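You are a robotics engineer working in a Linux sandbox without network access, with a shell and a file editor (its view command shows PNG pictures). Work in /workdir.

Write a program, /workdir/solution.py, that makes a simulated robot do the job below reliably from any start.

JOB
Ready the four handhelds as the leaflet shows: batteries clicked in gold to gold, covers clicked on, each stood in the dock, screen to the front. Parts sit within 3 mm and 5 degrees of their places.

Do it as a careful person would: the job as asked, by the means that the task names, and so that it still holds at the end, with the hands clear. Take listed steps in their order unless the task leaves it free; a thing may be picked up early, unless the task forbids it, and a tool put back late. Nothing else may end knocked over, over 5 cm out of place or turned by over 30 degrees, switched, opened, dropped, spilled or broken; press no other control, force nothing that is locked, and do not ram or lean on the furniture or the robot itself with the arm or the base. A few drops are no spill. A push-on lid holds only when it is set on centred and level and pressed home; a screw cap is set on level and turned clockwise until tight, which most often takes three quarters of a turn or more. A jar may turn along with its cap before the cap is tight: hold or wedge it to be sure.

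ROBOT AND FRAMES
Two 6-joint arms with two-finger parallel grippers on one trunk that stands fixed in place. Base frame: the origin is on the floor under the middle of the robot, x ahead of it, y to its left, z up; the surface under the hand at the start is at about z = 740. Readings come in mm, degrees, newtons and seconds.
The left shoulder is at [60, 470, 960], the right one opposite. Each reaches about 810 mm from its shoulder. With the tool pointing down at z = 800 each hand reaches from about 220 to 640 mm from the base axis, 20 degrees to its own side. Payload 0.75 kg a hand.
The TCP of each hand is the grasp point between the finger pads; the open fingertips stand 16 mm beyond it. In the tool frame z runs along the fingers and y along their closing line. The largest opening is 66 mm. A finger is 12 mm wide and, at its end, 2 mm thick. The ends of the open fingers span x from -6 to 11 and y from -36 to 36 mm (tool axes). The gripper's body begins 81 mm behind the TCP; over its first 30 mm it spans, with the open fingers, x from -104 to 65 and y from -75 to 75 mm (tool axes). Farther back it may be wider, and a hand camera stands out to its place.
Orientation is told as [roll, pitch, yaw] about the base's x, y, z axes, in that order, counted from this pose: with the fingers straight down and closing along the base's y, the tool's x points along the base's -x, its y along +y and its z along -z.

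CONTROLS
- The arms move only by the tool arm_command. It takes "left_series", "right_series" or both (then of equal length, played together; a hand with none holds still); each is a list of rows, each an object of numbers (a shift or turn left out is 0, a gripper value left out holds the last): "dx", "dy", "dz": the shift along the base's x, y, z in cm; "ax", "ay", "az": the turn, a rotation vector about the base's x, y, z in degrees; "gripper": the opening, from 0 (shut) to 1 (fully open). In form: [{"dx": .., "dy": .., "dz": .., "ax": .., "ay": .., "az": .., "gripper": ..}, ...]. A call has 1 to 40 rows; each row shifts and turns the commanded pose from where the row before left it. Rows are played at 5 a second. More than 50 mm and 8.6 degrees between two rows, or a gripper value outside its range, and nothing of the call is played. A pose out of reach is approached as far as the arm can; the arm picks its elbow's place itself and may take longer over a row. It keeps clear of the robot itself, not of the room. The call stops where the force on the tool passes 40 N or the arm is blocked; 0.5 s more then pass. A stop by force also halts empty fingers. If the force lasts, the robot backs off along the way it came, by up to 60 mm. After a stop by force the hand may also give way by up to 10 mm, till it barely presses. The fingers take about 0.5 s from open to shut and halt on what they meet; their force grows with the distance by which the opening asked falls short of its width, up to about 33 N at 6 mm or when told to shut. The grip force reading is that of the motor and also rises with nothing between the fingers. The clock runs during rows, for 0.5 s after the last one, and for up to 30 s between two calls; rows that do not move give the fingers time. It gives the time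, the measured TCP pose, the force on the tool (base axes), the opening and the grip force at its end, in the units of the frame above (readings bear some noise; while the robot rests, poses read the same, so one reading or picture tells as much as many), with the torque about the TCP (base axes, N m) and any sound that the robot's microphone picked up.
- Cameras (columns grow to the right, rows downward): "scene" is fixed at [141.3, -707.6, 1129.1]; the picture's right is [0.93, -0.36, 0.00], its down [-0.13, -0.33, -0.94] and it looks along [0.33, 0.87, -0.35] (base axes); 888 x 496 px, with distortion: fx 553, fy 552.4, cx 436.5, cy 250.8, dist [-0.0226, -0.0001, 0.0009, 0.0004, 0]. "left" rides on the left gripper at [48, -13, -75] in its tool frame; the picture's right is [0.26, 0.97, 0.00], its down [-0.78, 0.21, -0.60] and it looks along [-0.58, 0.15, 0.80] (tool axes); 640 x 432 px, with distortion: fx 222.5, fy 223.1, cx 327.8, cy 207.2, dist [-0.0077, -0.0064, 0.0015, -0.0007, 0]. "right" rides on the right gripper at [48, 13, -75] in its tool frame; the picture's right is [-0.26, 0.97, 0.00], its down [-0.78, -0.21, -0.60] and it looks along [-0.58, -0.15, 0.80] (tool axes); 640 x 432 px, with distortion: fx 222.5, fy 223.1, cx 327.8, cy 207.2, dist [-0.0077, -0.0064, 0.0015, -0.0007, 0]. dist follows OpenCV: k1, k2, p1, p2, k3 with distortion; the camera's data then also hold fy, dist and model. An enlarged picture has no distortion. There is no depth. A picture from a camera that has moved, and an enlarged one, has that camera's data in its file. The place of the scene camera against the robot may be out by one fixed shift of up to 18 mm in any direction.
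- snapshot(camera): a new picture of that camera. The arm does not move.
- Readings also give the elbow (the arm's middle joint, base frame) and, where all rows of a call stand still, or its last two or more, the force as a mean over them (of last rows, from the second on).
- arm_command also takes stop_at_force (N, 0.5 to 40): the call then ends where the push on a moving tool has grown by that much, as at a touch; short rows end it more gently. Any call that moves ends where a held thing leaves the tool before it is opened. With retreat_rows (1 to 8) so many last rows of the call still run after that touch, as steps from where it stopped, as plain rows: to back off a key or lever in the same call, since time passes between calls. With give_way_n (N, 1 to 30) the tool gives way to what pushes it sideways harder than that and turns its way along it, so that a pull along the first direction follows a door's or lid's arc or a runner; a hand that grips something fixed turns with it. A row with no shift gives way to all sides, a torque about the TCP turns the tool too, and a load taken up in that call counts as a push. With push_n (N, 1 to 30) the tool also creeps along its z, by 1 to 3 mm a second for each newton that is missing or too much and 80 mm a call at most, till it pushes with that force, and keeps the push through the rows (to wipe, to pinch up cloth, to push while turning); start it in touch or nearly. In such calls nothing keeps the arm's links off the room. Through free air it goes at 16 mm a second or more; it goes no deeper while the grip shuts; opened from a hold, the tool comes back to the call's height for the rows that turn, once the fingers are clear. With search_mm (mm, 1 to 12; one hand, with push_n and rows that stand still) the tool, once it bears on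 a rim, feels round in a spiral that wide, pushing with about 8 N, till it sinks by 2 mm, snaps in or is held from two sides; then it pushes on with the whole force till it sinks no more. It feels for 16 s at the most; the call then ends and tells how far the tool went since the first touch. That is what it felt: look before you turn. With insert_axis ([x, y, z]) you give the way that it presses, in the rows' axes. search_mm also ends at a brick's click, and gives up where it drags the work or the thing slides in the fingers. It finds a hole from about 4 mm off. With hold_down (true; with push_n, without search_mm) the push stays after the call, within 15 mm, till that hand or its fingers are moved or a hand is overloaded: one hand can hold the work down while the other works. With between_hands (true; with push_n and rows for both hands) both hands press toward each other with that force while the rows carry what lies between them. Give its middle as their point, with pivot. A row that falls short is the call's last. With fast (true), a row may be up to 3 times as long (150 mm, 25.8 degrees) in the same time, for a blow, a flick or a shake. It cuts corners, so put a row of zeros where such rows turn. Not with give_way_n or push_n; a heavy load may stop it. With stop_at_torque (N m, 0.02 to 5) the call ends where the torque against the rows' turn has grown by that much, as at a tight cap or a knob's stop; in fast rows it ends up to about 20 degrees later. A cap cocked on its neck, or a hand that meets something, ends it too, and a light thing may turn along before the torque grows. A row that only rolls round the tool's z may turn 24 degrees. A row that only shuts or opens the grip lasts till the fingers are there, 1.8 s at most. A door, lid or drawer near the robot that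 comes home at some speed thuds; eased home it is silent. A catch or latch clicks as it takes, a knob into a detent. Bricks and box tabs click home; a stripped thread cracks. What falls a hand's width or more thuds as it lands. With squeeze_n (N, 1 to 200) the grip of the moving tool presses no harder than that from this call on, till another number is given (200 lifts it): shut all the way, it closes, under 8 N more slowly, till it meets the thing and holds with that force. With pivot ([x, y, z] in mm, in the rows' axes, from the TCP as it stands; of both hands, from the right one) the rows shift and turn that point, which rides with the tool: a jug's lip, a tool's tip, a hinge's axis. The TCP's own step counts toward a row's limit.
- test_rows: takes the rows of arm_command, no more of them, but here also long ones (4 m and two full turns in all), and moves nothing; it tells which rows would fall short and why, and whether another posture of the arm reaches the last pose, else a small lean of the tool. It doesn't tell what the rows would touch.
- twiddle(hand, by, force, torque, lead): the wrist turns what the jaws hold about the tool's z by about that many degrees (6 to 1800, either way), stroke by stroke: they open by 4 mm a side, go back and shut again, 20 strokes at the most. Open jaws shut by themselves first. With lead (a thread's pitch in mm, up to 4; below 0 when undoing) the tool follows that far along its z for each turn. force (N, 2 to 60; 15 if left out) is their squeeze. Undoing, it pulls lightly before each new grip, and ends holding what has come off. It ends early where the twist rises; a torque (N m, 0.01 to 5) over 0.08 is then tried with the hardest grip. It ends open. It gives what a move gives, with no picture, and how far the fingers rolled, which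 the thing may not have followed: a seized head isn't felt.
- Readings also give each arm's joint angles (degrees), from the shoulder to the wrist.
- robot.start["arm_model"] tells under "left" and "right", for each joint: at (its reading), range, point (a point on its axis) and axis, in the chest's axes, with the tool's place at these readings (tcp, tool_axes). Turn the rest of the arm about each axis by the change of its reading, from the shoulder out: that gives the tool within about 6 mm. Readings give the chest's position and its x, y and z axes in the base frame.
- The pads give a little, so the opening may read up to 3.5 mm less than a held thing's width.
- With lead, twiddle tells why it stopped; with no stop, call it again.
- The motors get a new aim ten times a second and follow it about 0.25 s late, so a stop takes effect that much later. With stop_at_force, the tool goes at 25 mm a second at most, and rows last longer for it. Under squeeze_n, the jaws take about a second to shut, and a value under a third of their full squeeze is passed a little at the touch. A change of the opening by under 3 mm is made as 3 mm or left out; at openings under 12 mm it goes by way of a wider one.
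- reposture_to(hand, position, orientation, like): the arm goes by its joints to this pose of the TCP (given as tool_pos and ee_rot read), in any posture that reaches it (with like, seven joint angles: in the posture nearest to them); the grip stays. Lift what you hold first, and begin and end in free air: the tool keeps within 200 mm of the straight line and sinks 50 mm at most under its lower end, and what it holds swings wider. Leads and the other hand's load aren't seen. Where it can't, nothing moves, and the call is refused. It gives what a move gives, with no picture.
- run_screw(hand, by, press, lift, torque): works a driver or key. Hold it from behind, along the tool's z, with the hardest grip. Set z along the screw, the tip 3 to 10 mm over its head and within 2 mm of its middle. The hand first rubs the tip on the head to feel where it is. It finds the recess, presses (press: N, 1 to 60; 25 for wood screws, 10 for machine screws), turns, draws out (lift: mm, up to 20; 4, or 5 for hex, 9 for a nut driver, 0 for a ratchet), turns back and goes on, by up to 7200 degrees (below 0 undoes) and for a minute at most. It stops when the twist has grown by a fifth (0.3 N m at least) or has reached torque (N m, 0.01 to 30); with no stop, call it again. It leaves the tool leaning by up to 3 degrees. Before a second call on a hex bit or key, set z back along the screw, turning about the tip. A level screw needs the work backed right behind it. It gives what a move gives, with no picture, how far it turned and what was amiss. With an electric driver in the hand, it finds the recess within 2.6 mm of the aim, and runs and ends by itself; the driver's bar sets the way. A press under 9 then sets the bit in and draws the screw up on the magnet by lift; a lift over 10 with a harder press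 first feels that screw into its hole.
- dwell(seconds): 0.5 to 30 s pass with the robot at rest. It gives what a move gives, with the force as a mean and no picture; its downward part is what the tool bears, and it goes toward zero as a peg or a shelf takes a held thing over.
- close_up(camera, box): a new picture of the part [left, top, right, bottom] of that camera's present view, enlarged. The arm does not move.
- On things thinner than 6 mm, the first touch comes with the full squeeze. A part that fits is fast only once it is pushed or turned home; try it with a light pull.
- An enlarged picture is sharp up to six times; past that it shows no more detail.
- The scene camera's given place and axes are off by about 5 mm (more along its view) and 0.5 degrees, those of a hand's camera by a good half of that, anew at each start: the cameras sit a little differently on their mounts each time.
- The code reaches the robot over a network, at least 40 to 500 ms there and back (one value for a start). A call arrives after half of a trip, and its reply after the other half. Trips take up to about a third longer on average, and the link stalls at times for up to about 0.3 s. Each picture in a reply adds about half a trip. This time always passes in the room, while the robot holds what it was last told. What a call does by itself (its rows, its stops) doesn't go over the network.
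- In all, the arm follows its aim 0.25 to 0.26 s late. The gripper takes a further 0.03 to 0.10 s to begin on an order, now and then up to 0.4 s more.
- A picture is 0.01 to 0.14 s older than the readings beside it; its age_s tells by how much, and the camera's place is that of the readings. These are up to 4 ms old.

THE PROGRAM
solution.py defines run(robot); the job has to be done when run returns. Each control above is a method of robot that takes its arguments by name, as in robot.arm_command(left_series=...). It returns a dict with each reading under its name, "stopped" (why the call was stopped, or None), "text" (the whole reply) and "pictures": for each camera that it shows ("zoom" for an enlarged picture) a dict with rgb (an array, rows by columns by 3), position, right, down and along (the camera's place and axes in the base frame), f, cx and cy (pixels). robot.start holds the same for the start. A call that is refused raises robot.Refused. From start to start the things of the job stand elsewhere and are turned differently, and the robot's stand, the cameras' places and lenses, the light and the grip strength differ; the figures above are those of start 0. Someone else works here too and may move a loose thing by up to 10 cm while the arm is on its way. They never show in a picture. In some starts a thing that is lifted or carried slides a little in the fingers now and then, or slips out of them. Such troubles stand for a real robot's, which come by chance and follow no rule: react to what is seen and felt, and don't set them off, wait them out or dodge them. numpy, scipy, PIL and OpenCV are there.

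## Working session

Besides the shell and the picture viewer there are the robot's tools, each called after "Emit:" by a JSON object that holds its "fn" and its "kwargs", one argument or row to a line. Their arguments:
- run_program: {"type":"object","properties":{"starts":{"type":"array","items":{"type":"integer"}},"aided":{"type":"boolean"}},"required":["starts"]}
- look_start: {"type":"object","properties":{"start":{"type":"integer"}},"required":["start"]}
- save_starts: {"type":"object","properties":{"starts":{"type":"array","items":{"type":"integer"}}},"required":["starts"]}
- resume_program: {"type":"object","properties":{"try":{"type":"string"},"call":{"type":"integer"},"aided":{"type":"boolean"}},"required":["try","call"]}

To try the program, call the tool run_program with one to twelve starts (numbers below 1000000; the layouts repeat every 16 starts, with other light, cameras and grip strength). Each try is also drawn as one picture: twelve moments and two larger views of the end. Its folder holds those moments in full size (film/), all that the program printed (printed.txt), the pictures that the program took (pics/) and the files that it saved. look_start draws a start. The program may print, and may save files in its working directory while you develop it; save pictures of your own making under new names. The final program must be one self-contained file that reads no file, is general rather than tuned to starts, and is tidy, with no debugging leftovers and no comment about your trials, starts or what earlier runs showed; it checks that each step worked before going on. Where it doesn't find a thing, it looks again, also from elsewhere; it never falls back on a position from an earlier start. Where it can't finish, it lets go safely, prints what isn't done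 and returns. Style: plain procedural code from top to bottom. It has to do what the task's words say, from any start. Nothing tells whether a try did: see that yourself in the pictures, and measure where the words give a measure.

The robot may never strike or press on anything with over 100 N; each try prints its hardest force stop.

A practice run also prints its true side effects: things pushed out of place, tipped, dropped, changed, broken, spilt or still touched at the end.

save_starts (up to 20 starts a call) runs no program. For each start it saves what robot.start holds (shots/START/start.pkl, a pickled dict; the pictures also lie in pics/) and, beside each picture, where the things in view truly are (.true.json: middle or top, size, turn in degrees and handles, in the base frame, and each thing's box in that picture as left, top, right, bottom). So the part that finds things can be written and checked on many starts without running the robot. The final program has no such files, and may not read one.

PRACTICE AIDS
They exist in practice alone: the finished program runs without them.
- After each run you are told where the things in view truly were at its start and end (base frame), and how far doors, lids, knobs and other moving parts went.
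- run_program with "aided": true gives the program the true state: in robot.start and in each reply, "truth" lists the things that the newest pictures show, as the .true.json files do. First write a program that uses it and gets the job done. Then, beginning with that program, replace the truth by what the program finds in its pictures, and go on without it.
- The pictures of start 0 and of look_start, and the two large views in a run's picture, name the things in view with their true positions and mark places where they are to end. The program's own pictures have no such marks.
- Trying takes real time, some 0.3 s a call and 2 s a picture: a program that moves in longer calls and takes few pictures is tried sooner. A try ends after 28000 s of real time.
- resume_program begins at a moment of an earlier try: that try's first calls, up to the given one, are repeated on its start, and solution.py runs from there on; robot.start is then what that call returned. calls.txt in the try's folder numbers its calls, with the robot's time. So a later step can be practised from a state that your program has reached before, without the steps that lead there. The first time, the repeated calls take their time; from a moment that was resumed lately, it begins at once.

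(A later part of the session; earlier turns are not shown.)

View /workdir/runs/037_start16/film.png

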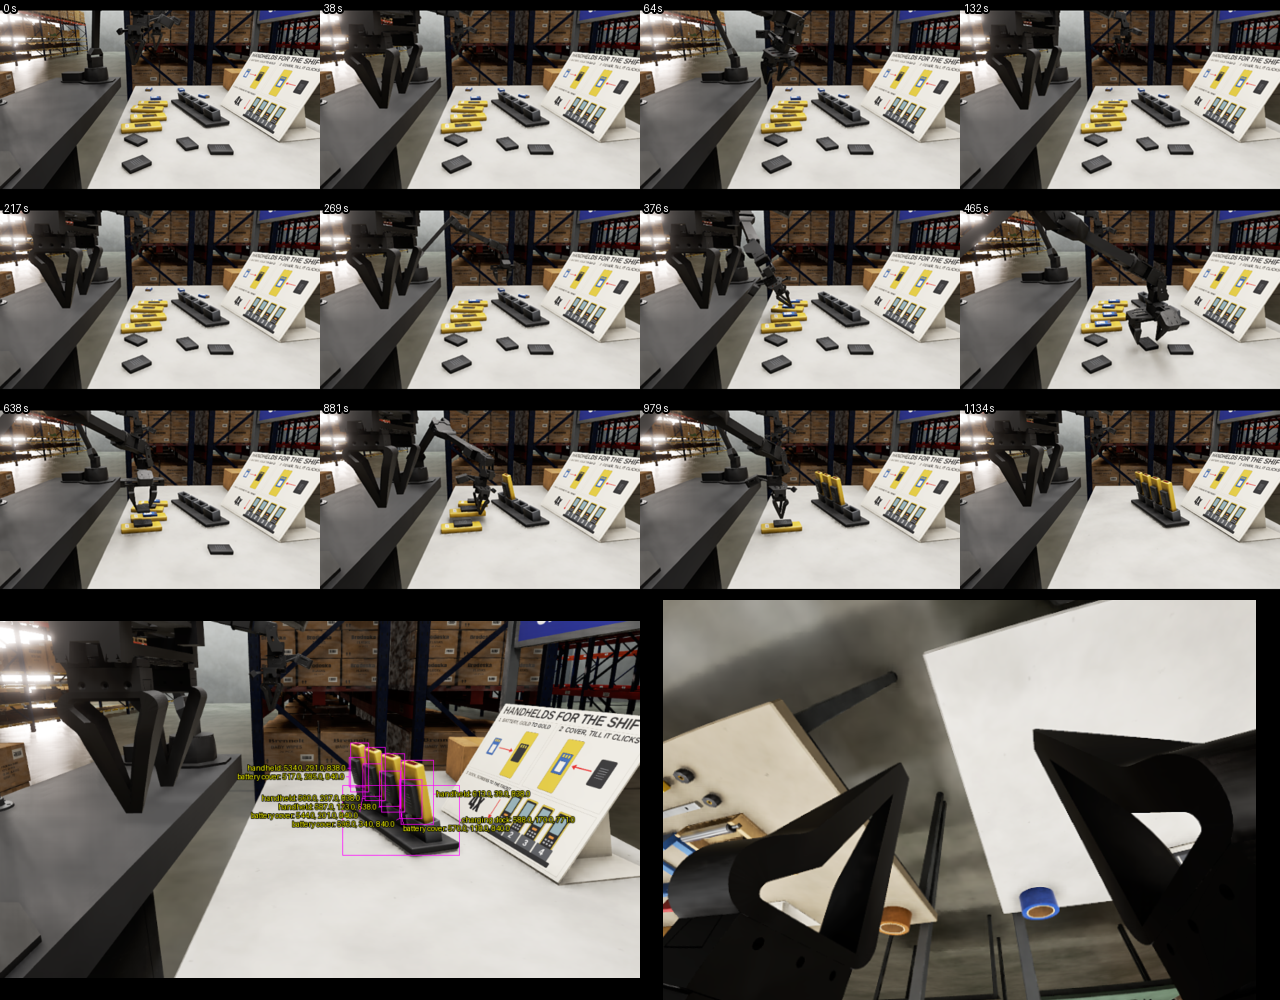

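```bash
cd /workdir && wc -l src/*.py && cat src/1_base.py
```

```text
  357 src/1_base.py
  260 src/2_vision.py
  246 src/3_motion.py
  196 src/4_survey.py
  245 src/5_plan.py
  322 src/6_steps.py
 1626 total
"""Readies four handhelds: batteries in, covers on, each stood in the dock.

Lengths are in mm and poses are 4x4 matrices in the base frame. Things are found by fitting the
edges of small models to hand-camera pictures. The same pictures calibrate the soft arms.
"""
from itertools import combinations, islice, permutations, product

import cv2
import numpy as np

DEG = np.pi / 180
TABLE = 740.0
SIDE = {"left": 1.0, "right": -1.0}
OTHER = {"left": "right", "right": "left"}

ARMS = {}       # hand -> readings, calibration and what it holds
THINGS = []     # what lies or stands on the table, each a dict with kind and pose
GROUND = []     # points at which things were found to lie on the table


class Mishap(Exception):
    """A step did not work: the table has to be looked over before going on."""


# ---------------------------------------------------------------- poses

def rot(vector):
    return cv2.Rodrigues(np.asarray(vector, float))[0]


def rotvec(matrix):
    return cv2.Rodrigues(np.ascontiguousarray(matrix[:3, :3]))[0].ravel()


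def pose(rotation, position):
    result = np.eye(4)
    result[:3, :3], result[:3, 3] = rotation, position
    return result


def frame(x=0.0, y=0.0, z=0.0, roll=0.0, pitch=0.0, yaw=0.0):
    return pose(rot([0, 0, yaw * DEG]) @ rot([0, pitch * DEG, 0]) @ rot([roll * DEG, 0, 0]), [x, y, z])


def inv(p):
    return pose(p[:3, :3].T, -p[:3, :3].T @ p[:3, 3])


def apply(p, points):
    return np.asarray(points) @ p[:3, :3].T + p[:3, 3]


def shifted(p, vector):
    return pose(p[:3, :3], p[:3, 3] + vector)


def raised(p, height):
    return shifted(p, [0, 0, height])


def nudged(p, step):
    """The pose after a shift and a turn about its own origin, both in the outer axes."""
    return pose(rot(step[3:]) @ p[:3, :3], p[:3, 3] + step[:3])


def difference(a, b):
    """The step that nudges b onto a."""
    return np.r_[a[:3, 3] - b[:3, 3], rotvec(a[:3, :3] @ b[:3, :3].T)]


def distance(a, b):
    return np.linalg.norm(a[:3, 3] - b[:3, 3])


def angle(a, b):
    return np.linalg.norm(difference(a, b)[3:]) / DEG


def heading(p):
    return np.arctan2(p[1, 0], p[0, 0]) / DEG


def unit(vectors):
    return vectors / (np.linalg.norm(vectors, axis=-1, keepdims=True) + 1e-12)


# ---------------------------------------------------------------- the arms

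DOWN = frame(pitch=180)
UPPER_ARM, FOREARM, HAND = np.array([59.55, 0.0, 300.0]), 300.0, 199.8
JOINT_MIN = np.radians([-175, -104, 16, -175, 8, -175])
JOINT_MAX = np.radians([175, 70, 178, 175, 126, 175])

# Calibration of one arm: joint offsets, sag per N m, shift of the base, the camera's turn on its mount.
OFFSET, SAG, SHIFT, MOUNT = slice(0, 6), slice(6, 12), slice(12, 15), slice(15, 18)
CAL_START = np.r_[np.zeros(6), np.radians([0, 0, -0.12, -0.4, -0.4, 0]), np.zeros(6)]
CAL_SPREAD = np.r_[np.radians([0.8, 0.8, 0.8, 3, 3, 3, 0.01, 0.04, 0.08, 0.3, 0.2, 0.01]),
                   [6, 6, 5], np.radians([0.25, 0.25, 0.25])]


def shoulder(hand):
    return np.array([60.0, 470.0 * SIDE[hand], 960.0])


def chain(hand, q):
    """The tool's pose, and a point on the axis and the axis of every joint."""
    s = -SIDE[hand]
    r1 = rot([0, 0, s * q[0]])
    r3 = r1 @ rot([0, q[1] + q[2], 0])
    r4 = r3 @ rot([0, 0, s * q[3]])
    r6 = r4 @ rot([0, q[4], 0]) @ rot([0, 0, s * q[5]])
    base = shoulder(hand)
    elbow = base + r1 @ rot([0, q[1], 0]) @ UPPER_ARM
    wrist = elbow + r3[:, 2] * FOREARM
    axes = np.array([[0, 0, s], r1[:, 1], r1[:, 1], s * r3[:, 2], r4[:, 1], s * r6[:, 2]])
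    return pose(r6, wrist + r6[:, 2] * HAND), np.array([base, base, elbow, wrist, wrist, wrist]), axes


def joints_for(hand, tool):
    """Joint angles of the nominal arm, elbow up; beyond its reach the arm is stretched."""
    s = -SIDE[hand]
    wrist = tool[:3, 3] - HAND * tool[:3, 2] - shoulder(hand)
    upper, crook = np.linalg.norm(UPPER_ARM), np.arctan2(UPPER_ARM[0], UPPER_ARM[2])
    bend = np.arccos(np.clip((wrist @ wrist - upper ** 2 - FOREARM ** 2) / (2 * upper * FOREARM), -1, 1))
    q1 = np.arctan2(wrist[1], wrist[0])
    q2 = (np.arctan2(np.hypot(*wrist[:2]), wrist[2]) - crook
          - np.arctan2(FOREARM * np.sin(bend), upper + FOREARM * np.cos(bend)))
    q3 = bend + crook
    m = (rot([0, 0, q1]) @ rot([0, q2 + q3, 0])).T @ tool[:3, :3]
    return np.array([s * q1, q2, q3, s * np.arctan2(m[1, 2], m[0, 2]), np.arccos(np.clip(m[2, 2], -1, 1)),
                     s * np.arctan2(m[2, 1], -m[2, 0])])


def weight_torques(hand, q):
    tool, points, axes = chain(hand, q)
    centres = np.array([(points[1] + points[2]) / 2, (points[2] + points[3]) / 2, apply(tool, [-10, 0, -115])])
    weights = np.array([7.8, 7.4, 7.4]) * (np.array([1, 2, 5]) >= np.arange(6)[:, None])
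    levers = np.einsum("jk,jki->ji", weights, centres - points[:, None]) / 1000
    return levers[:, 0] * axes[:, 1] - levers[:, 1] * axes[:, 0]


def joint_errors(hand, q):
    cal = ARMS[hand]["cal"]
    return cal[OFFSET] + cal[SAG] * weight_torques(hand, q)


def tool_at(hand, q):
    """Where the tool truly is when the joints read q."""
    return shifted(chain(hand, q + joint_errors(hand, q))[0], ARMS[hand]["cal"][SHIFT])


def tool_now(hand):
    return tool_at(hand, ARMS[hand]["q"])


def mount(hand):
    arm = ARMS[hand]
    return nudged(arm["mount"], np.r_[arm["mount shift"], arm["cal"][MOUNT]])


def solve(hand, tool):
    """What the joints have to read for the tool to be truly at this pose."""
    q = joints_for(hand, shifted(tool, -ARMS[hand]["cal"][SHIFT]))
    return q - joint_errors(hand, q)


def spare(hand, tool):
    """Degrees left at the tightest joint, or mm left of the arm's length if that is less."""
    cal = ARMS[hand]["cal"]
    tool = shifted(tool, -cal[SHIFT])
    q = joints_for(hand, tool) - cal[OFFSET]
    length = np.linalg.norm(UPPER_ARM) + FOREARM - np.linalg.norm(apply(tool, [0, 0, -HAND]) - shoulder(hand))
    return min((q - JOINT_MIN).min() / DEG, (JOINT_MAX - q).min() / DEG, length)


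def read_tool(reply, hand):
    return frame(*reply[hand + "_tool_pos"], *reply[hand + "_ee_rot"]) @ DOWN


def read_camera(picture):
    u, _, vt = np.linalg.svd(np.array([picture["right"], picture["down"], picture["along"]]).T)
    return pose(u @ vt, picture["position"])


def take_readings(reply):
    for hand, arm in ARMS.items():
        arm.update(q=joints_for(hand, read_tool(reply, hand)), width=reply[hand + "_grip_width"],
                   force=np.array(reply[hand + "_force"]))
    return reply


def start_arms(start):
    for hand in SIDE:
        picture = start["pictures"][hand]
        ARMS[hand] = {"cal": CAL_START.copy(), "mount": inv(read_tool(start, hand)) @ read_camera(picture),
                      "mount shift": np.zeros(3), "lens": (picture["f"], np.array([picture["cx"], picture["cy"]])),
                      "held": None, "grasp": None, "clicked": False, "adrift": True}
    take_readings(start)
    for hand, arm in ARMS.items():
        arm["aim"] = aim_for(hand, arm["q"])


# ---------------------------------------------------------------- shapes

# Cross-sections of a finger from its tip back: z, range of x, range of y beyond half the opening.
FINGER = [(14.5, (-2, 9), (0, 2.8)), (-17, (-13, 15.5), (2, 16)), (-33, (-19, 21), (3, 24)),
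          (-52, (-23, 27), (3, 27)), (-78, (-30, 26), (0, 34))]

SIZE = {"handheld": np.array([55.8, 148, 20]), "battery": np.array([36, 58, 14.0]),
        "cover": np.array([45, 67, 12.5]), "dock": np.array([364, 106, 18.0])}
PARTS = ["battery", "cover"]
SEAT = {"battery": frame(0, 6, 12), "cover": frame(0, 6, 16.3)}     # in the handheld; +y is its gold, upper end
CUP_SIZE = np.array([72, 36, 42.0])
CUPS = [frame(88 * (k - 1.5), 4, 50.3, roll=-12) for k in range(4)]  # middle of each rim; -y is the dock's front
WALLS = [(0, 70.5, 34.6, 45), (90, 34.6, 70.5, 42), (180, 70.5, 34.6, 38), (270, 34.6, 70.5, 42)]
HALF_TURN = frame(yaw=180)
OVER = frame(pitch=180)                                              # turns a handheld over about its length
SLOTS = [cup @ frame(z=40, roll=90) @ OVER for cup in CUPS]          # a handheld that stands in the cup
LEAN = frame(0, -74, -1.2, roll=3) @ frame(0, 74)                    # how it leans there when it is let go
YELLOW, BLUE, LIGHT = 0, 1, 2


def finger_sections(width, side):
    return np.array([[[x, side * (width / 2 + y), z] for x in xs for y in ys] for z, xs, ys in FINGER])


def boxes_of(thing, at=None):
    """The thing as solid boxes, each a pose and a size."""
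    at = thing["pose"] if at is None else at
    boxes = [(at, SIZE[thing["kind"]])] + [(at @ SEAT[part], SIZE[part]) for part in thing["parts"]]
    if thing["kind"] == "dock":
        boxes += [(at @ cup @ frame(z=-CUP_SIZE[2] / 2), CUP_SIZE) for cup in CUPS]
    return boxes


def outline_edges(at, size, radius, channel, sign, foot=1.0):
    """Edges of a rounded box, seen where they form its outline; foot weighs those of the underside."""
    edges, half, axes = [], size / 2 - radius, np.eye(3)
    for k, si, sj in product(range(3), (-1, 1), (-1, 1)):
        n1, n2 = si * axes[(k + 1) % 3], sj * axes[(k + 2) % 3]
        middle, along = (n1 + n2) * half, axes[k] * half
        weight = foot if (n1 + n2)[2] < 0 else 1.0
        if weight:
            edges.append((apply(at, middle - along), apply(at, middle + along), at[:3, :3] @ n1, at[:3, :3] @ n2,
                          radius, True, channel, sign, weight))
    return edges


def patch_edges(at, width, length, channel, sign, sides=4):
    """Edges of a rectangle on a face that looks along the z of at; the fourth side is the one at +y."""
    half = np.array([width, length, 0]) / 2
    edges = []
    for out in np.array([[1, 0, 0], [-1, 0, 0], [0, -1, 0], [0, 1, 0]])[:sides]:
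        along = np.abs(out[[1, 0, 2]]) * half
        edges.append((apply(at, out * half - along), apply(at, out * half + along), at[:3, 2], at[:3, :3] @ out,
                      0.0, False, channel, sign, 1.0))
    return edges


def battery_edges(at):
    edges = outline_edges(at, SIZE["battery"], 1.4, BLUE, 1) + patch_edges(at @ frame(0, -8, 7.1), 22.2, 30.2, BLUE, -1)
    for x in (-10, 0, 10):
        edges += patch_edges(at @ frame(x, 23.5, 7.2), 6.1, 11, BLUE, -1, sides=3)
    return edges


def cover_edges(at):
    edges = outline_edges(at, SIZE["cover"], 1.5, LIGHT, -1, foot=0.15)
    for y in (-12, -6, 0, 6, 12):
        edges += patch_edges(at @ frame(0, y, 6.75), 24, 1.6, LIGHT, 1)[2:]
    return edges


def handheld_edges(parts):
    edges = (outline_edges(frame(), SIZE["handheld"], 4.5, YELLOW, 1)
             + patch_edges(frame(0, -52, 10.1), 34.1, 12.1, YELLOW, -1)             # the label
             + patch_edges(OVER @ frame(0, 0, 10.1), 46.8, 136.6, YELLOW, -1)       # the front panel
             + patch_edges(OVER @ frame(0, 30.4, 10.1), 42.2, 66.6, LIGHT, 1)       # the screen
             + patch_edges(OVER @ frame(0, -15.9, 10.1), 26, 9.4, YELLOW, 1))       # the orange key
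    if "cover" in parts:
        return edges + cover_edges(SEAT["cover"])
    if "battery" in parts:
        return edges + battery_edges(SEAT["battery"])
    edges += patch_edges(frame(0, 6.1, 4.9), 36.6, 58.4, YELLOW, -1)
    for x in (-10, 0, 10):
        edges += patch_edges(frame(x, 29.5, 5.2), 6.1, 9.1, LIGHT, 1)
    return edges


def dock_edges():
    edges = outline_edges(frame(z=1), SIZE["dock"] - [0, 0, 2], 4, LIGHT, -1, foot=0.15)
    for cup in CUPS:
        for turn, width, depth, height in WALLS:
            wall = cup @ frame(yaw=turn) @ frame(0, -depth / 2, -height / 2, roll=90)
            edges += patch_edges(wall, width, height, LIGHT, -1)[2 * bool(turn % 180):]
        edges += patch_edges(cup @ frame(0, -17.5, -17.3, roll=90), 14, 14, LIGHT, -1)       # the number
        for x in (-10, 0, 10):
            edges += patch_edges(cup @ frame(x, 0, -33.5), 4.5, 4.5, YELLOW, 1)              # the contacts
    return edges


def sample_edges(edges, step):
    """Edges as arrays of points along them."""
    counts = [max(2, int(np.linalg.norm(e[1] - e[0]) / step)) for e in edges]
    start, end, *rest = [np.repeat(np.array(column), counts, axis=0) for column in zip(*edges)]
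    share = np.concatenate([(np.arange(n) + 0.75) / (n + 0.5) for n in counts])[:, None]
    model = dict(zip(("n1", "n2", "radius", "outline", "channel", "sign", "weight"), rest))
    return dict(model, point=start + share * (end - start), along=unit(end - start))


def model_of(thing):
    """The thing's edge points, and the boxes by which it hides its own edges."""
    kind, parts = thing["kind"], thing["parts"]
    if kind == "handheld":
        rim = [(frame(22.5 * s, 0, 8), np.array([8, 100, 4])) for s in (-1, 1)]
        rim += [(frame(0, 6.1 + 33.4 * s, 8), np.array([50, 8, 4])) for s in (-1, 1)]
        solid = [(frame(z=-2.5), np.array([51, 143, 11]))] + [(SEAT[part], SIZE[part] - 1.6) for part in parts[-1:]]
        return sample_edges(handheld_edges(parts), 3), rim + solid
    if kind == "dock":
        walls = [(cup @ frame(yaw=turn) @ frame(0, 3 - depth / 2, -height / 2 - 1), np.array([width - 2, 4, height]))
                 for cup in CUPS for turn, width, depth, height in WALLS]
        return sample_edges(dock_edges(), 4), walls
    return sample_edges(battery_edges(frame()) if kind == "battery" else cover_edges(frame()), 3), []


def new_thing(kind, at, parts=(), slot=None, on=None):
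    """A handheld may have parts and stand in a slot of the dock; a thing that is not seated may be on another."""
    return {"kind": kind, "pose": at, "parts": list(parts), "slot": slot, "on": on}


def things(kind):
    return [thing for thing in THINGS if thing["kind"] == kind]


def docked():
    return [handheld for handheld in things("handheld") if handheld["slot"] is not None]


def slot_pose(slot):
    return things("dock")[0]["pose"] @ SLOTS[slot]


def forget(thing):
    THINGS[:] = [other for other in THINGS if other is not thing]


def inset(at):
    """How far the pose lies within the area that is known to be table."""
    return cv2.pointPolygonTest(cv2.convexHull(np.float32(GROUND)), (float(at[0, 3]), float(at[1, 3])), True)


def flat(thing, at):
    """The pose of the thing when it lies level on the table near this pose, with the same face up."""
    level = frame(at[0, 3], at[1, 3], yaw=np.arctan2(-at[0, 1], at[1, 1]) / DEG, pitch=180 * (at[2, 2] < 0))
    return raised(level, TABLE - min(place[2, 3] - size[2] / 2 for place, size in boxes_of(thing, level)))
```

```bash
cd /workdir && cat src/2_vision.py
```

```text
# ---------------------------------------------------------------- seeing

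CONTRAST = np.array([0.5, 0.35, 0.45])
RAIL = 0.78     # the gripper's rail hides what lies farther below the optical axis than this slope
SCATTER = np.random.default_rng(0).uniform(-1, 1, (900, 6)) * (np.arange(900) > 0)[:, None]


def make_view(hand, picture):
    """A picture as yellowness, blueness and brightness, with the pixels that the fingers leave free."""
    rgb = cv2.GaussianBlur(picture["rgb"].astype(np.float32), (0, 0), 0.8)
    total = rgb.sum(2) + 30
    yellow = 3 * (rgb[..., :2].mean(2) - rgb[..., 2]) / total
    arm = ARMS[hand]
    view = {"hand": hand, "q": arm["q"], "width": arm["width"], "image": np.dstack([yellow, -yellow, np.log(total)]),
            "f": picture["f"], "centre": np.array([picture["cx"], picture["cy"]])}
    update_view(view)
    return view


def update_view(view):
    """Places the view's camera by the present calibration and masks the gripper."""
    hand = view["hand"]
    view["camera"] = tool_at(hand, view["q"]) @ mount(hand)
    free = np.ones(view["image"].shape[:2], np.uint8)
    free[max(0, int(view["centre"][1] + RAIL * view["f"])):] = 0
    for side in (-1, 1):
        corners = project(view, apply(inv(mount(hand)), finger_sections(view["width"], side)))
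        for k in range(len(corners) - 1):
            hull = cv2.convexHull(corners[k:k + 2].reshape(-1, 2).round().astype(np.int32))
            cv2.fillConvexPoly(free, hull, 0)
    free = cv2.erode(free, np.ones((5, 5), np.uint8), borderValue=0)
    view["free"] = free.astype(bool)


def project(view, points):
    return points[..., :2] / np.maximum(points[..., 2:], 5.0) * view["f"] + view["centre"]


def lookup(image, pixels, *channel):
    column = np.clip(pixels[..., 0] + 0.5, 0, image.shape[1] - 1).astype(int)
    row = np.clip(pixels[..., 1] + 0.5, 0, image.shape[0] - 1).astype(int)
    return image[(row, column, *channel)]


def hidden(eye, points, boxes):
    result = np.zeros(len(points), bool)
    for at, size in boxes:
        start = apply(inv(at), eye)
        ray = apply(inv(at), points) - start + 1e-9
        a, b = (-size / 2 - start) / ray, (size / 2 - start) / ray
        enter, leave = np.minimum(a, b).max(1), np.maximum(a, b).min(1)
        result |= (enter < leave) & (enter < 1) & (leave > 0)
    return result


def facing_edges(view, model, at, boxes):
    """The model's edge points that no solid hides, in the camera's frame, with their outward directions."""
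    local = inv(view["camera"]) @ at
    point = apply(local, model["point"])
    along, n1, n2 = [model[key] @ local[:3, :3].T for key in ("along", "n1", "n2")]
    ray = unit(point)
    a, b = (n1 * ray).sum(1), (n2 * ray).sum(1)
    out = unit(np.cross(along, ray))
    out *= np.sign((out * (n2 + n1 * model["outline"][:, None])).sum(1))[:, None]
    point = point + out * model["radius"][:, None]
    index = np.nonzero(np.where(model["outline"], a * b < 0, a < -0.12) & (point[:, 2] > 15))[0]
    index = index[~hidden(view["camera"][:3, 3], apply(view["camera"], point[index]), boxes)]
    return index, point[index], out[index]


def rough_fit(view, model, at, boxes, spread):
    """Tries poses within the spread, in narrowing rounds, for the best contrast across the edges."""
    for scale in (2.0, 0.8, 0.3):
        index, point, out = facing_edges(view, model, at, boxes)
        if lookup(view["free"], project(view, point)).sum() < 8:
            break
        keep = slice(None, None, 1 + len(index) // 130)
        index, point, out = index[keep], point[keep], out[keep]
        local = inv(view["camera"]) @ at
        steps = SCATTER * spread * scale
        shift, turn = steps[:, :3] @ local[:3, :3].T, steps[:, 3:] @ local[:3, :3].T
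        pixels = project(view, point + shift[:, None] + np.cross(turn[:, None], point - local[:3, 3]))
        reach = np.maximum(1.5, np.clip(0.2 * scale * spread[:3].max(), 0.7, 5) * view["f"] / point[:, 2:])
        across = unit(out[:, :2]) * reach
        channel = model["channel"][index]
        step = lookup(view["image"], pixels - across, channel) - lookup(view["image"], pixels + across, channel)
        score = np.tanh(step * model["sign"][index] / CONTRAST[channel])
        best = steps[np.where(lookup(view["free"], pixels), score, 0.15).sum(1).argmax()]
        at = at @ nudged(frame(), best)
    return at


def find_edges(view, model, at, boxes, reach):
    """Searches the picture across each visible edge point; gives the finds and how many were sought."""
    index, point, out = facing_edges(view, model, at, boxes)
    pixels = project(view, point)
    free = lookup(view["free"], pixels)
    index, pixels, out = index[free], pixels[free], out[free]
    if not len(index):
        return index, pixels, out, 0
    across, offsets, rows = unit(out[:, :2]), np.arange(-reach - 2.0, reach + 3), np.arange(len(index))
    profile = 0
    for aside in (-1.5, 0, 1.5):
        line = (pixels + aside * across[:, ::-1] * [1, -1])[:, None] + offsets[:, None] * across[:, None]
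        profile = profile + cv2.remap(view["image"], line.astype(np.float32), None, cv2.INTER_LINEAR,
                                      borderMode=cv2.BORDER_REPLICATE)[rows, :, model["channel"][index]]
    slope = (profile[:, :-2] - profile[:, 2:]) / 6 * model["sign"][index][:, None]
    left, middle, right, offsets = slope[:, :-2], slope[:, 1:-1], slope[:, 2:], offsets[2:-2]
    peak = (middle >= left) & (middle > right) & (middle > 0.025)
    merit = np.sqrt(np.where(peak, middle, 0)) * np.exp(-0.5 * (offsets / reach) ** 2)
    k = merit.argmax(1)
    left, middle, right, found = left[rows, k], middle[rows, k], right[rows, k], peak[rows, k]
    offset = offsets[k] + 0.5 * (left - right) / np.minimum(left - 2 * middle + right, -1e-9)
    return index[found], (pixels + offset[:, None] * across)[found], out[found], len(index)


def edge_errors(view, model, at, index, pixels, out):
    """Pixel distances of the finds from the model's edges, and how a nudge of the model changes them."""
    camera = view["camera"]
    point = apply(at, model["point"][index])
    ray = np.c_[(pixels - view["centre"]) / view["f"], np.ones(len(index))]
    normal = unit(np.cross(model["along"][index] @ at[:3, :3].T @ camera[:3, :3], ray))
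    normal *= np.sign((normal * out).sum(1))[:, None]
    local = apply(inv(camera), point)
    scale = view["f"] / local[:, 2] / np.linalg.norm(normal[:, :2], axis=1)
    slope = normal @ camera[:3, :3].T * scale[:, None]
    error = ((normal * local).sum(1) + model["radius"][index]) * scale
    return error, np.c_[slope, np.cross(point - at[:3, 3], slope)]


def fine_fit(view, model, at, boxes, guess, spread, reaches=(6, 4, 3, 3)):
    """Least-squares fit of the edges, held to the guess by the spread."""
    axes = np.kron(np.eye(2), guess[:3, :3])
    prior = axes @ np.diag(spread ** -2.0) @ axes.T
    for reach in reaches:
        index, pixels, out, sought = find_edges(view, model, at, boxes, reach)
        if len(index) < 10:
            return {"pose": at, "share": 0.0, "count": 0}
        for k in range(3):
            error, slope = edge_errors(view, model, at, index, pixels, out)
            noise = max(0.6, reach / (3 + 2 * k))
            weight = model["weight"][index] / (noise ** 2 + error ** 2) / 4
            info = slope.T @ (slope * weight[:, None])
            at = nudged(at, -np.linalg.solve(info + prior, slope.T @ (weight * error) + prior @ difference(at, guess)))
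    count = (np.abs(error) < np.maximum(1.0, 0.5 * np.linalg.norm(slope[:, :3], axis=1))).sum()
    doubt = np.sqrt(np.linalg.eigvalsh(np.linalg.inv(info + prior)[:3, :3])[-1])
    return {"pose": at, "share": count / sought, "count": count, "info": info, "doubt": doubt}


def spread_of(x, y, z, roll, pitch, yaw):
    """How far a guess may be off, in mm and degrees along the thing's own axes."""
    return np.array([x, y, z, roll * DEG, pitch * DEG, yaw * DEG])


def locate(view, thing, guess, spread, scope=1.0):
    """Fits the thing to the view near the guess; the scope widens or narrows the search."""
    model, own = model_of(thing)
    others = [box for other in THINGS if other is not thing and distance(other["pose"], guess) > 8
              for box in boxes_of(other)]
    at = rough_fit(view, model, guess, others + [(guess @ place, size) for place, size in own], spread * scope)
    for reaches in ((7, 4), (3, 3)):
        fit = fine_fit(view, model, at, others + [(at @ place, size) for place, size in own], guess, spread, reaches)
        at = fit["pose"]
    faint = thing["kind"] == "dock" or thing["on"] and thing["kind"] in PARTS
    fit["good"] = fit["count"] >= 14 and fit["share"] > (0.9 if fit["count"] < 24 else 0.5 if faint else 0.65)
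    fit["merit"] = fit["count"] * fit["share"] ** 2
    return fit


def candidates(view, kind, height, rim=np.inf):
    """Places where a patch of the kind's colour and size, or its rim, shows in the view laid flat at this height."""
    cell = 6 if kind == "dock" else 4
    x, y = np.meshgrid(np.arange(120, 800, cell), np.arange(-760, 760, cell))
    local = apply(inv(view["camera"]), np.dstack([x, y, np.full(x.shape, height)]))
    pixels = project(view, local)
    seen = lookup(view["free"], pixels) & (np.linalg.norm(local, axis=2) < 2.3 * (view["camera"][2, 3] - height))
    if seen.sum() < 200:
        return []
    yellow, _, light = np.moveaxis(lookup(view["image"], pixels), 2, 0)
    table = seen & (light >= np.percentile(light[seen], 50))
    yellow = yellow - np.median(yellow[table])
    dark = (np.median(light[table]) - light - 0.15) / 0.8 * (np.abs(yellow) < 0.3)
    value = {"handheld": yellow / 0.6, "battery": -yellow / 0.4}.get(kind, dark)
    value = (np.clip(value, 0, 1) * seen).astype(np.float32)
    half = SIZE[kind][:2] / 2
    radius = int(np.hypot(*half) / cell) + 4
    u, v = np.mgrid[-radius:radius + 1, -radius:radius + 1][::-1] * cell
    yaws, scores = np.arange(0, 180, 5 if kind == "dock" else 10), []
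    for cos, sin in zip(np.cos(yaws * DEG), np.sin(yaws * DEG)):
        beyond = np.maximum(np.abs(u * cos + v * sin) - half[0], np.abs(v * cos - u * sin) - half[1])
        inside, ring = (beyond < 0) & (beyond > -rim), (beyond > cell) & (beyond < 3.5 * cell)
        kernel = (inside / inside.sum() - ring / ring.sum()).astype(np.float32)
        scores.append(cv2.filter2D(value, -1, kernel, borderType=cv2.BORDER_CONSTANT))
    score, best, result = np.max(scores, 0), np.argmax(scores, 0), []
    while score.max() > 0.3 and len(result) < (1 if kind == "dock" else 8):
        k = np.unravel_index(score.argmax(), score.shape)
        result.append(frame(x[k], y[k], height - SIZE[kind][2] / 3, yaw=yaws[best[k]]))
        score[np.hypot(x - x[k], y - y[k]) < 40] = 0
    return result


def calibrate_mount(hand, views):
    """Places the camera against the fingers, whose outline shows in the brightest of many views."""
    edges, half = [], views[0]["width"] / 2
    for s in (-1, 1):
        upper, lower = np.array([8.4, s * half, 13.9]), np.array([-1.2, s * half, 13.9])
        for a, b, out in ((upper + [0, s * 2.36, 0], [14.8, s * (half + 15.3), -17.1], [1, 0, 1]),
                          (upper, lower, [0, -s, 1]), (lower, [-17.7, s * (half + 4.5), -32.1], [0, -s, 0])):
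            edges.append((a, np.array(b), [-0.6, 0, -0.8], out, 0.0, False, LIGHT, -1, 1.0))
    view = dict(views[0], image=np.max([v["image"] for v in views], 0), camera=ARMS[hand]["mount"],
                free=np.ones_like(views[0]["free"]))
    model, spread = sample_edges(edges, 1.5), spread_of(5, 5, 5, 0.05, 0.05, 0.05)
    fit = fine_fit(view, model, rough_fit(view, model, frame(), [], spread), [], frame(), spread, (10, 6, 4, 3, 3))
    if fit["share"] > 0.5:
        ARMS[hand]["mount shift"] = -fit["pose"][:3, 3]
    return fit["share"] > 0.5


def calibrate_arms(views):
    """Adjusts both arms' calibration and the things' places so that all sightings agree."""
    hands, n = list(ARMS), len(CAL_START)
    first_view = 2 * n + 3 * len(THINGS)
    shake = np.tile(spread_of(0.8, 0.8, 0.6, 0.2, 0.2, 0.1), len(views))
    prior = np.r_[np.tile(CAL_SPREAD, 2), np.tile(spread_of(100, 100, 30, 0, 0, 30)[[0, 1, 5]], len(THINGS)), shake] ** -2
    column = {id(thing): 2 * n + 3 * k for k, thing in enumerate(THINGS)}
    blocks = []
    for k, view in enumerate(views):
        hand, q = view["hand"], view["q"]
        tool, points, axes = chain(hand, q)
        camera = tool_at(hand, q) @ mount(hand)
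        joints = np.r_[np.cross(axes, camera[:3, 3] - points).T, axes.T]
        by_cal = np.c_[joints, joints * weight_torques(hand, q), np.eye(6)[:, :3], np.r_[np.zeros((3, 3)), tool[:3, :3]]]
        for sighting in view["sightings"]:
            thing, seen, lever, rows = sighting["thing"], camera @ sighting["local"], np.eye(6), np.zeros((6, len(prior)))
            lever[:3, 3:] = np.cross(np.eye(3), seen[:3, 3] - camera[:3, 3]).T
            rows[:, n * hands.index(hand):][:, :n] = lever @ by_cal
            rows[:, first_view + 6 * k:][:, :6] = lever
            rows[:, column[id(thing)]:][:, :3] = -np.eye(6)[:, [0, 1, 5]]
            root = np.linalg.cholesky(sighting["info"] + 1e-6 * np.eye(6)).T
            blocks.append((root @ rows, root @ difference(seen, thing["pose"])))
    if not blocks:
        return
    rows, errors = np.array([b[0] for b in blocks]), np.array([b[1] for b in blocks])
    strayed = np.zeros(len(prior))
    strayed[:2 * n] = np.concatenate([ARMS[hand]["cal"] - CAL_START for hand in hands])
    weight = np.ones(len(blocks))
    for _ in range(5):
        weighted = (rows * weight[:, None, None]).reshape(-1, len(prior)).T
        step = -np.linalg.solve(weighted @ rows.reshape(-1, len(prior)) + np.diag(prior),
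                                weighted @ errors.ravel() + prior * strayed)
        weight = 1 / (1 + ((rows @ step + errors) ** 2).sum(1) / 12)
    for k, hand in enumerate(hands):
        ARMS[hand]["cal"] = ARMS[hand]["cal"] + step[n * k:n * k + n]
    for thing in THINGS:
        x, y, yaw = step[column[id(thing)]:][:3]
        thing["pose"] = nudged(thing["pose"], np.array([x, y, 0, 0, 0, yaw]))
    for view in views:
        update_view(view)
```

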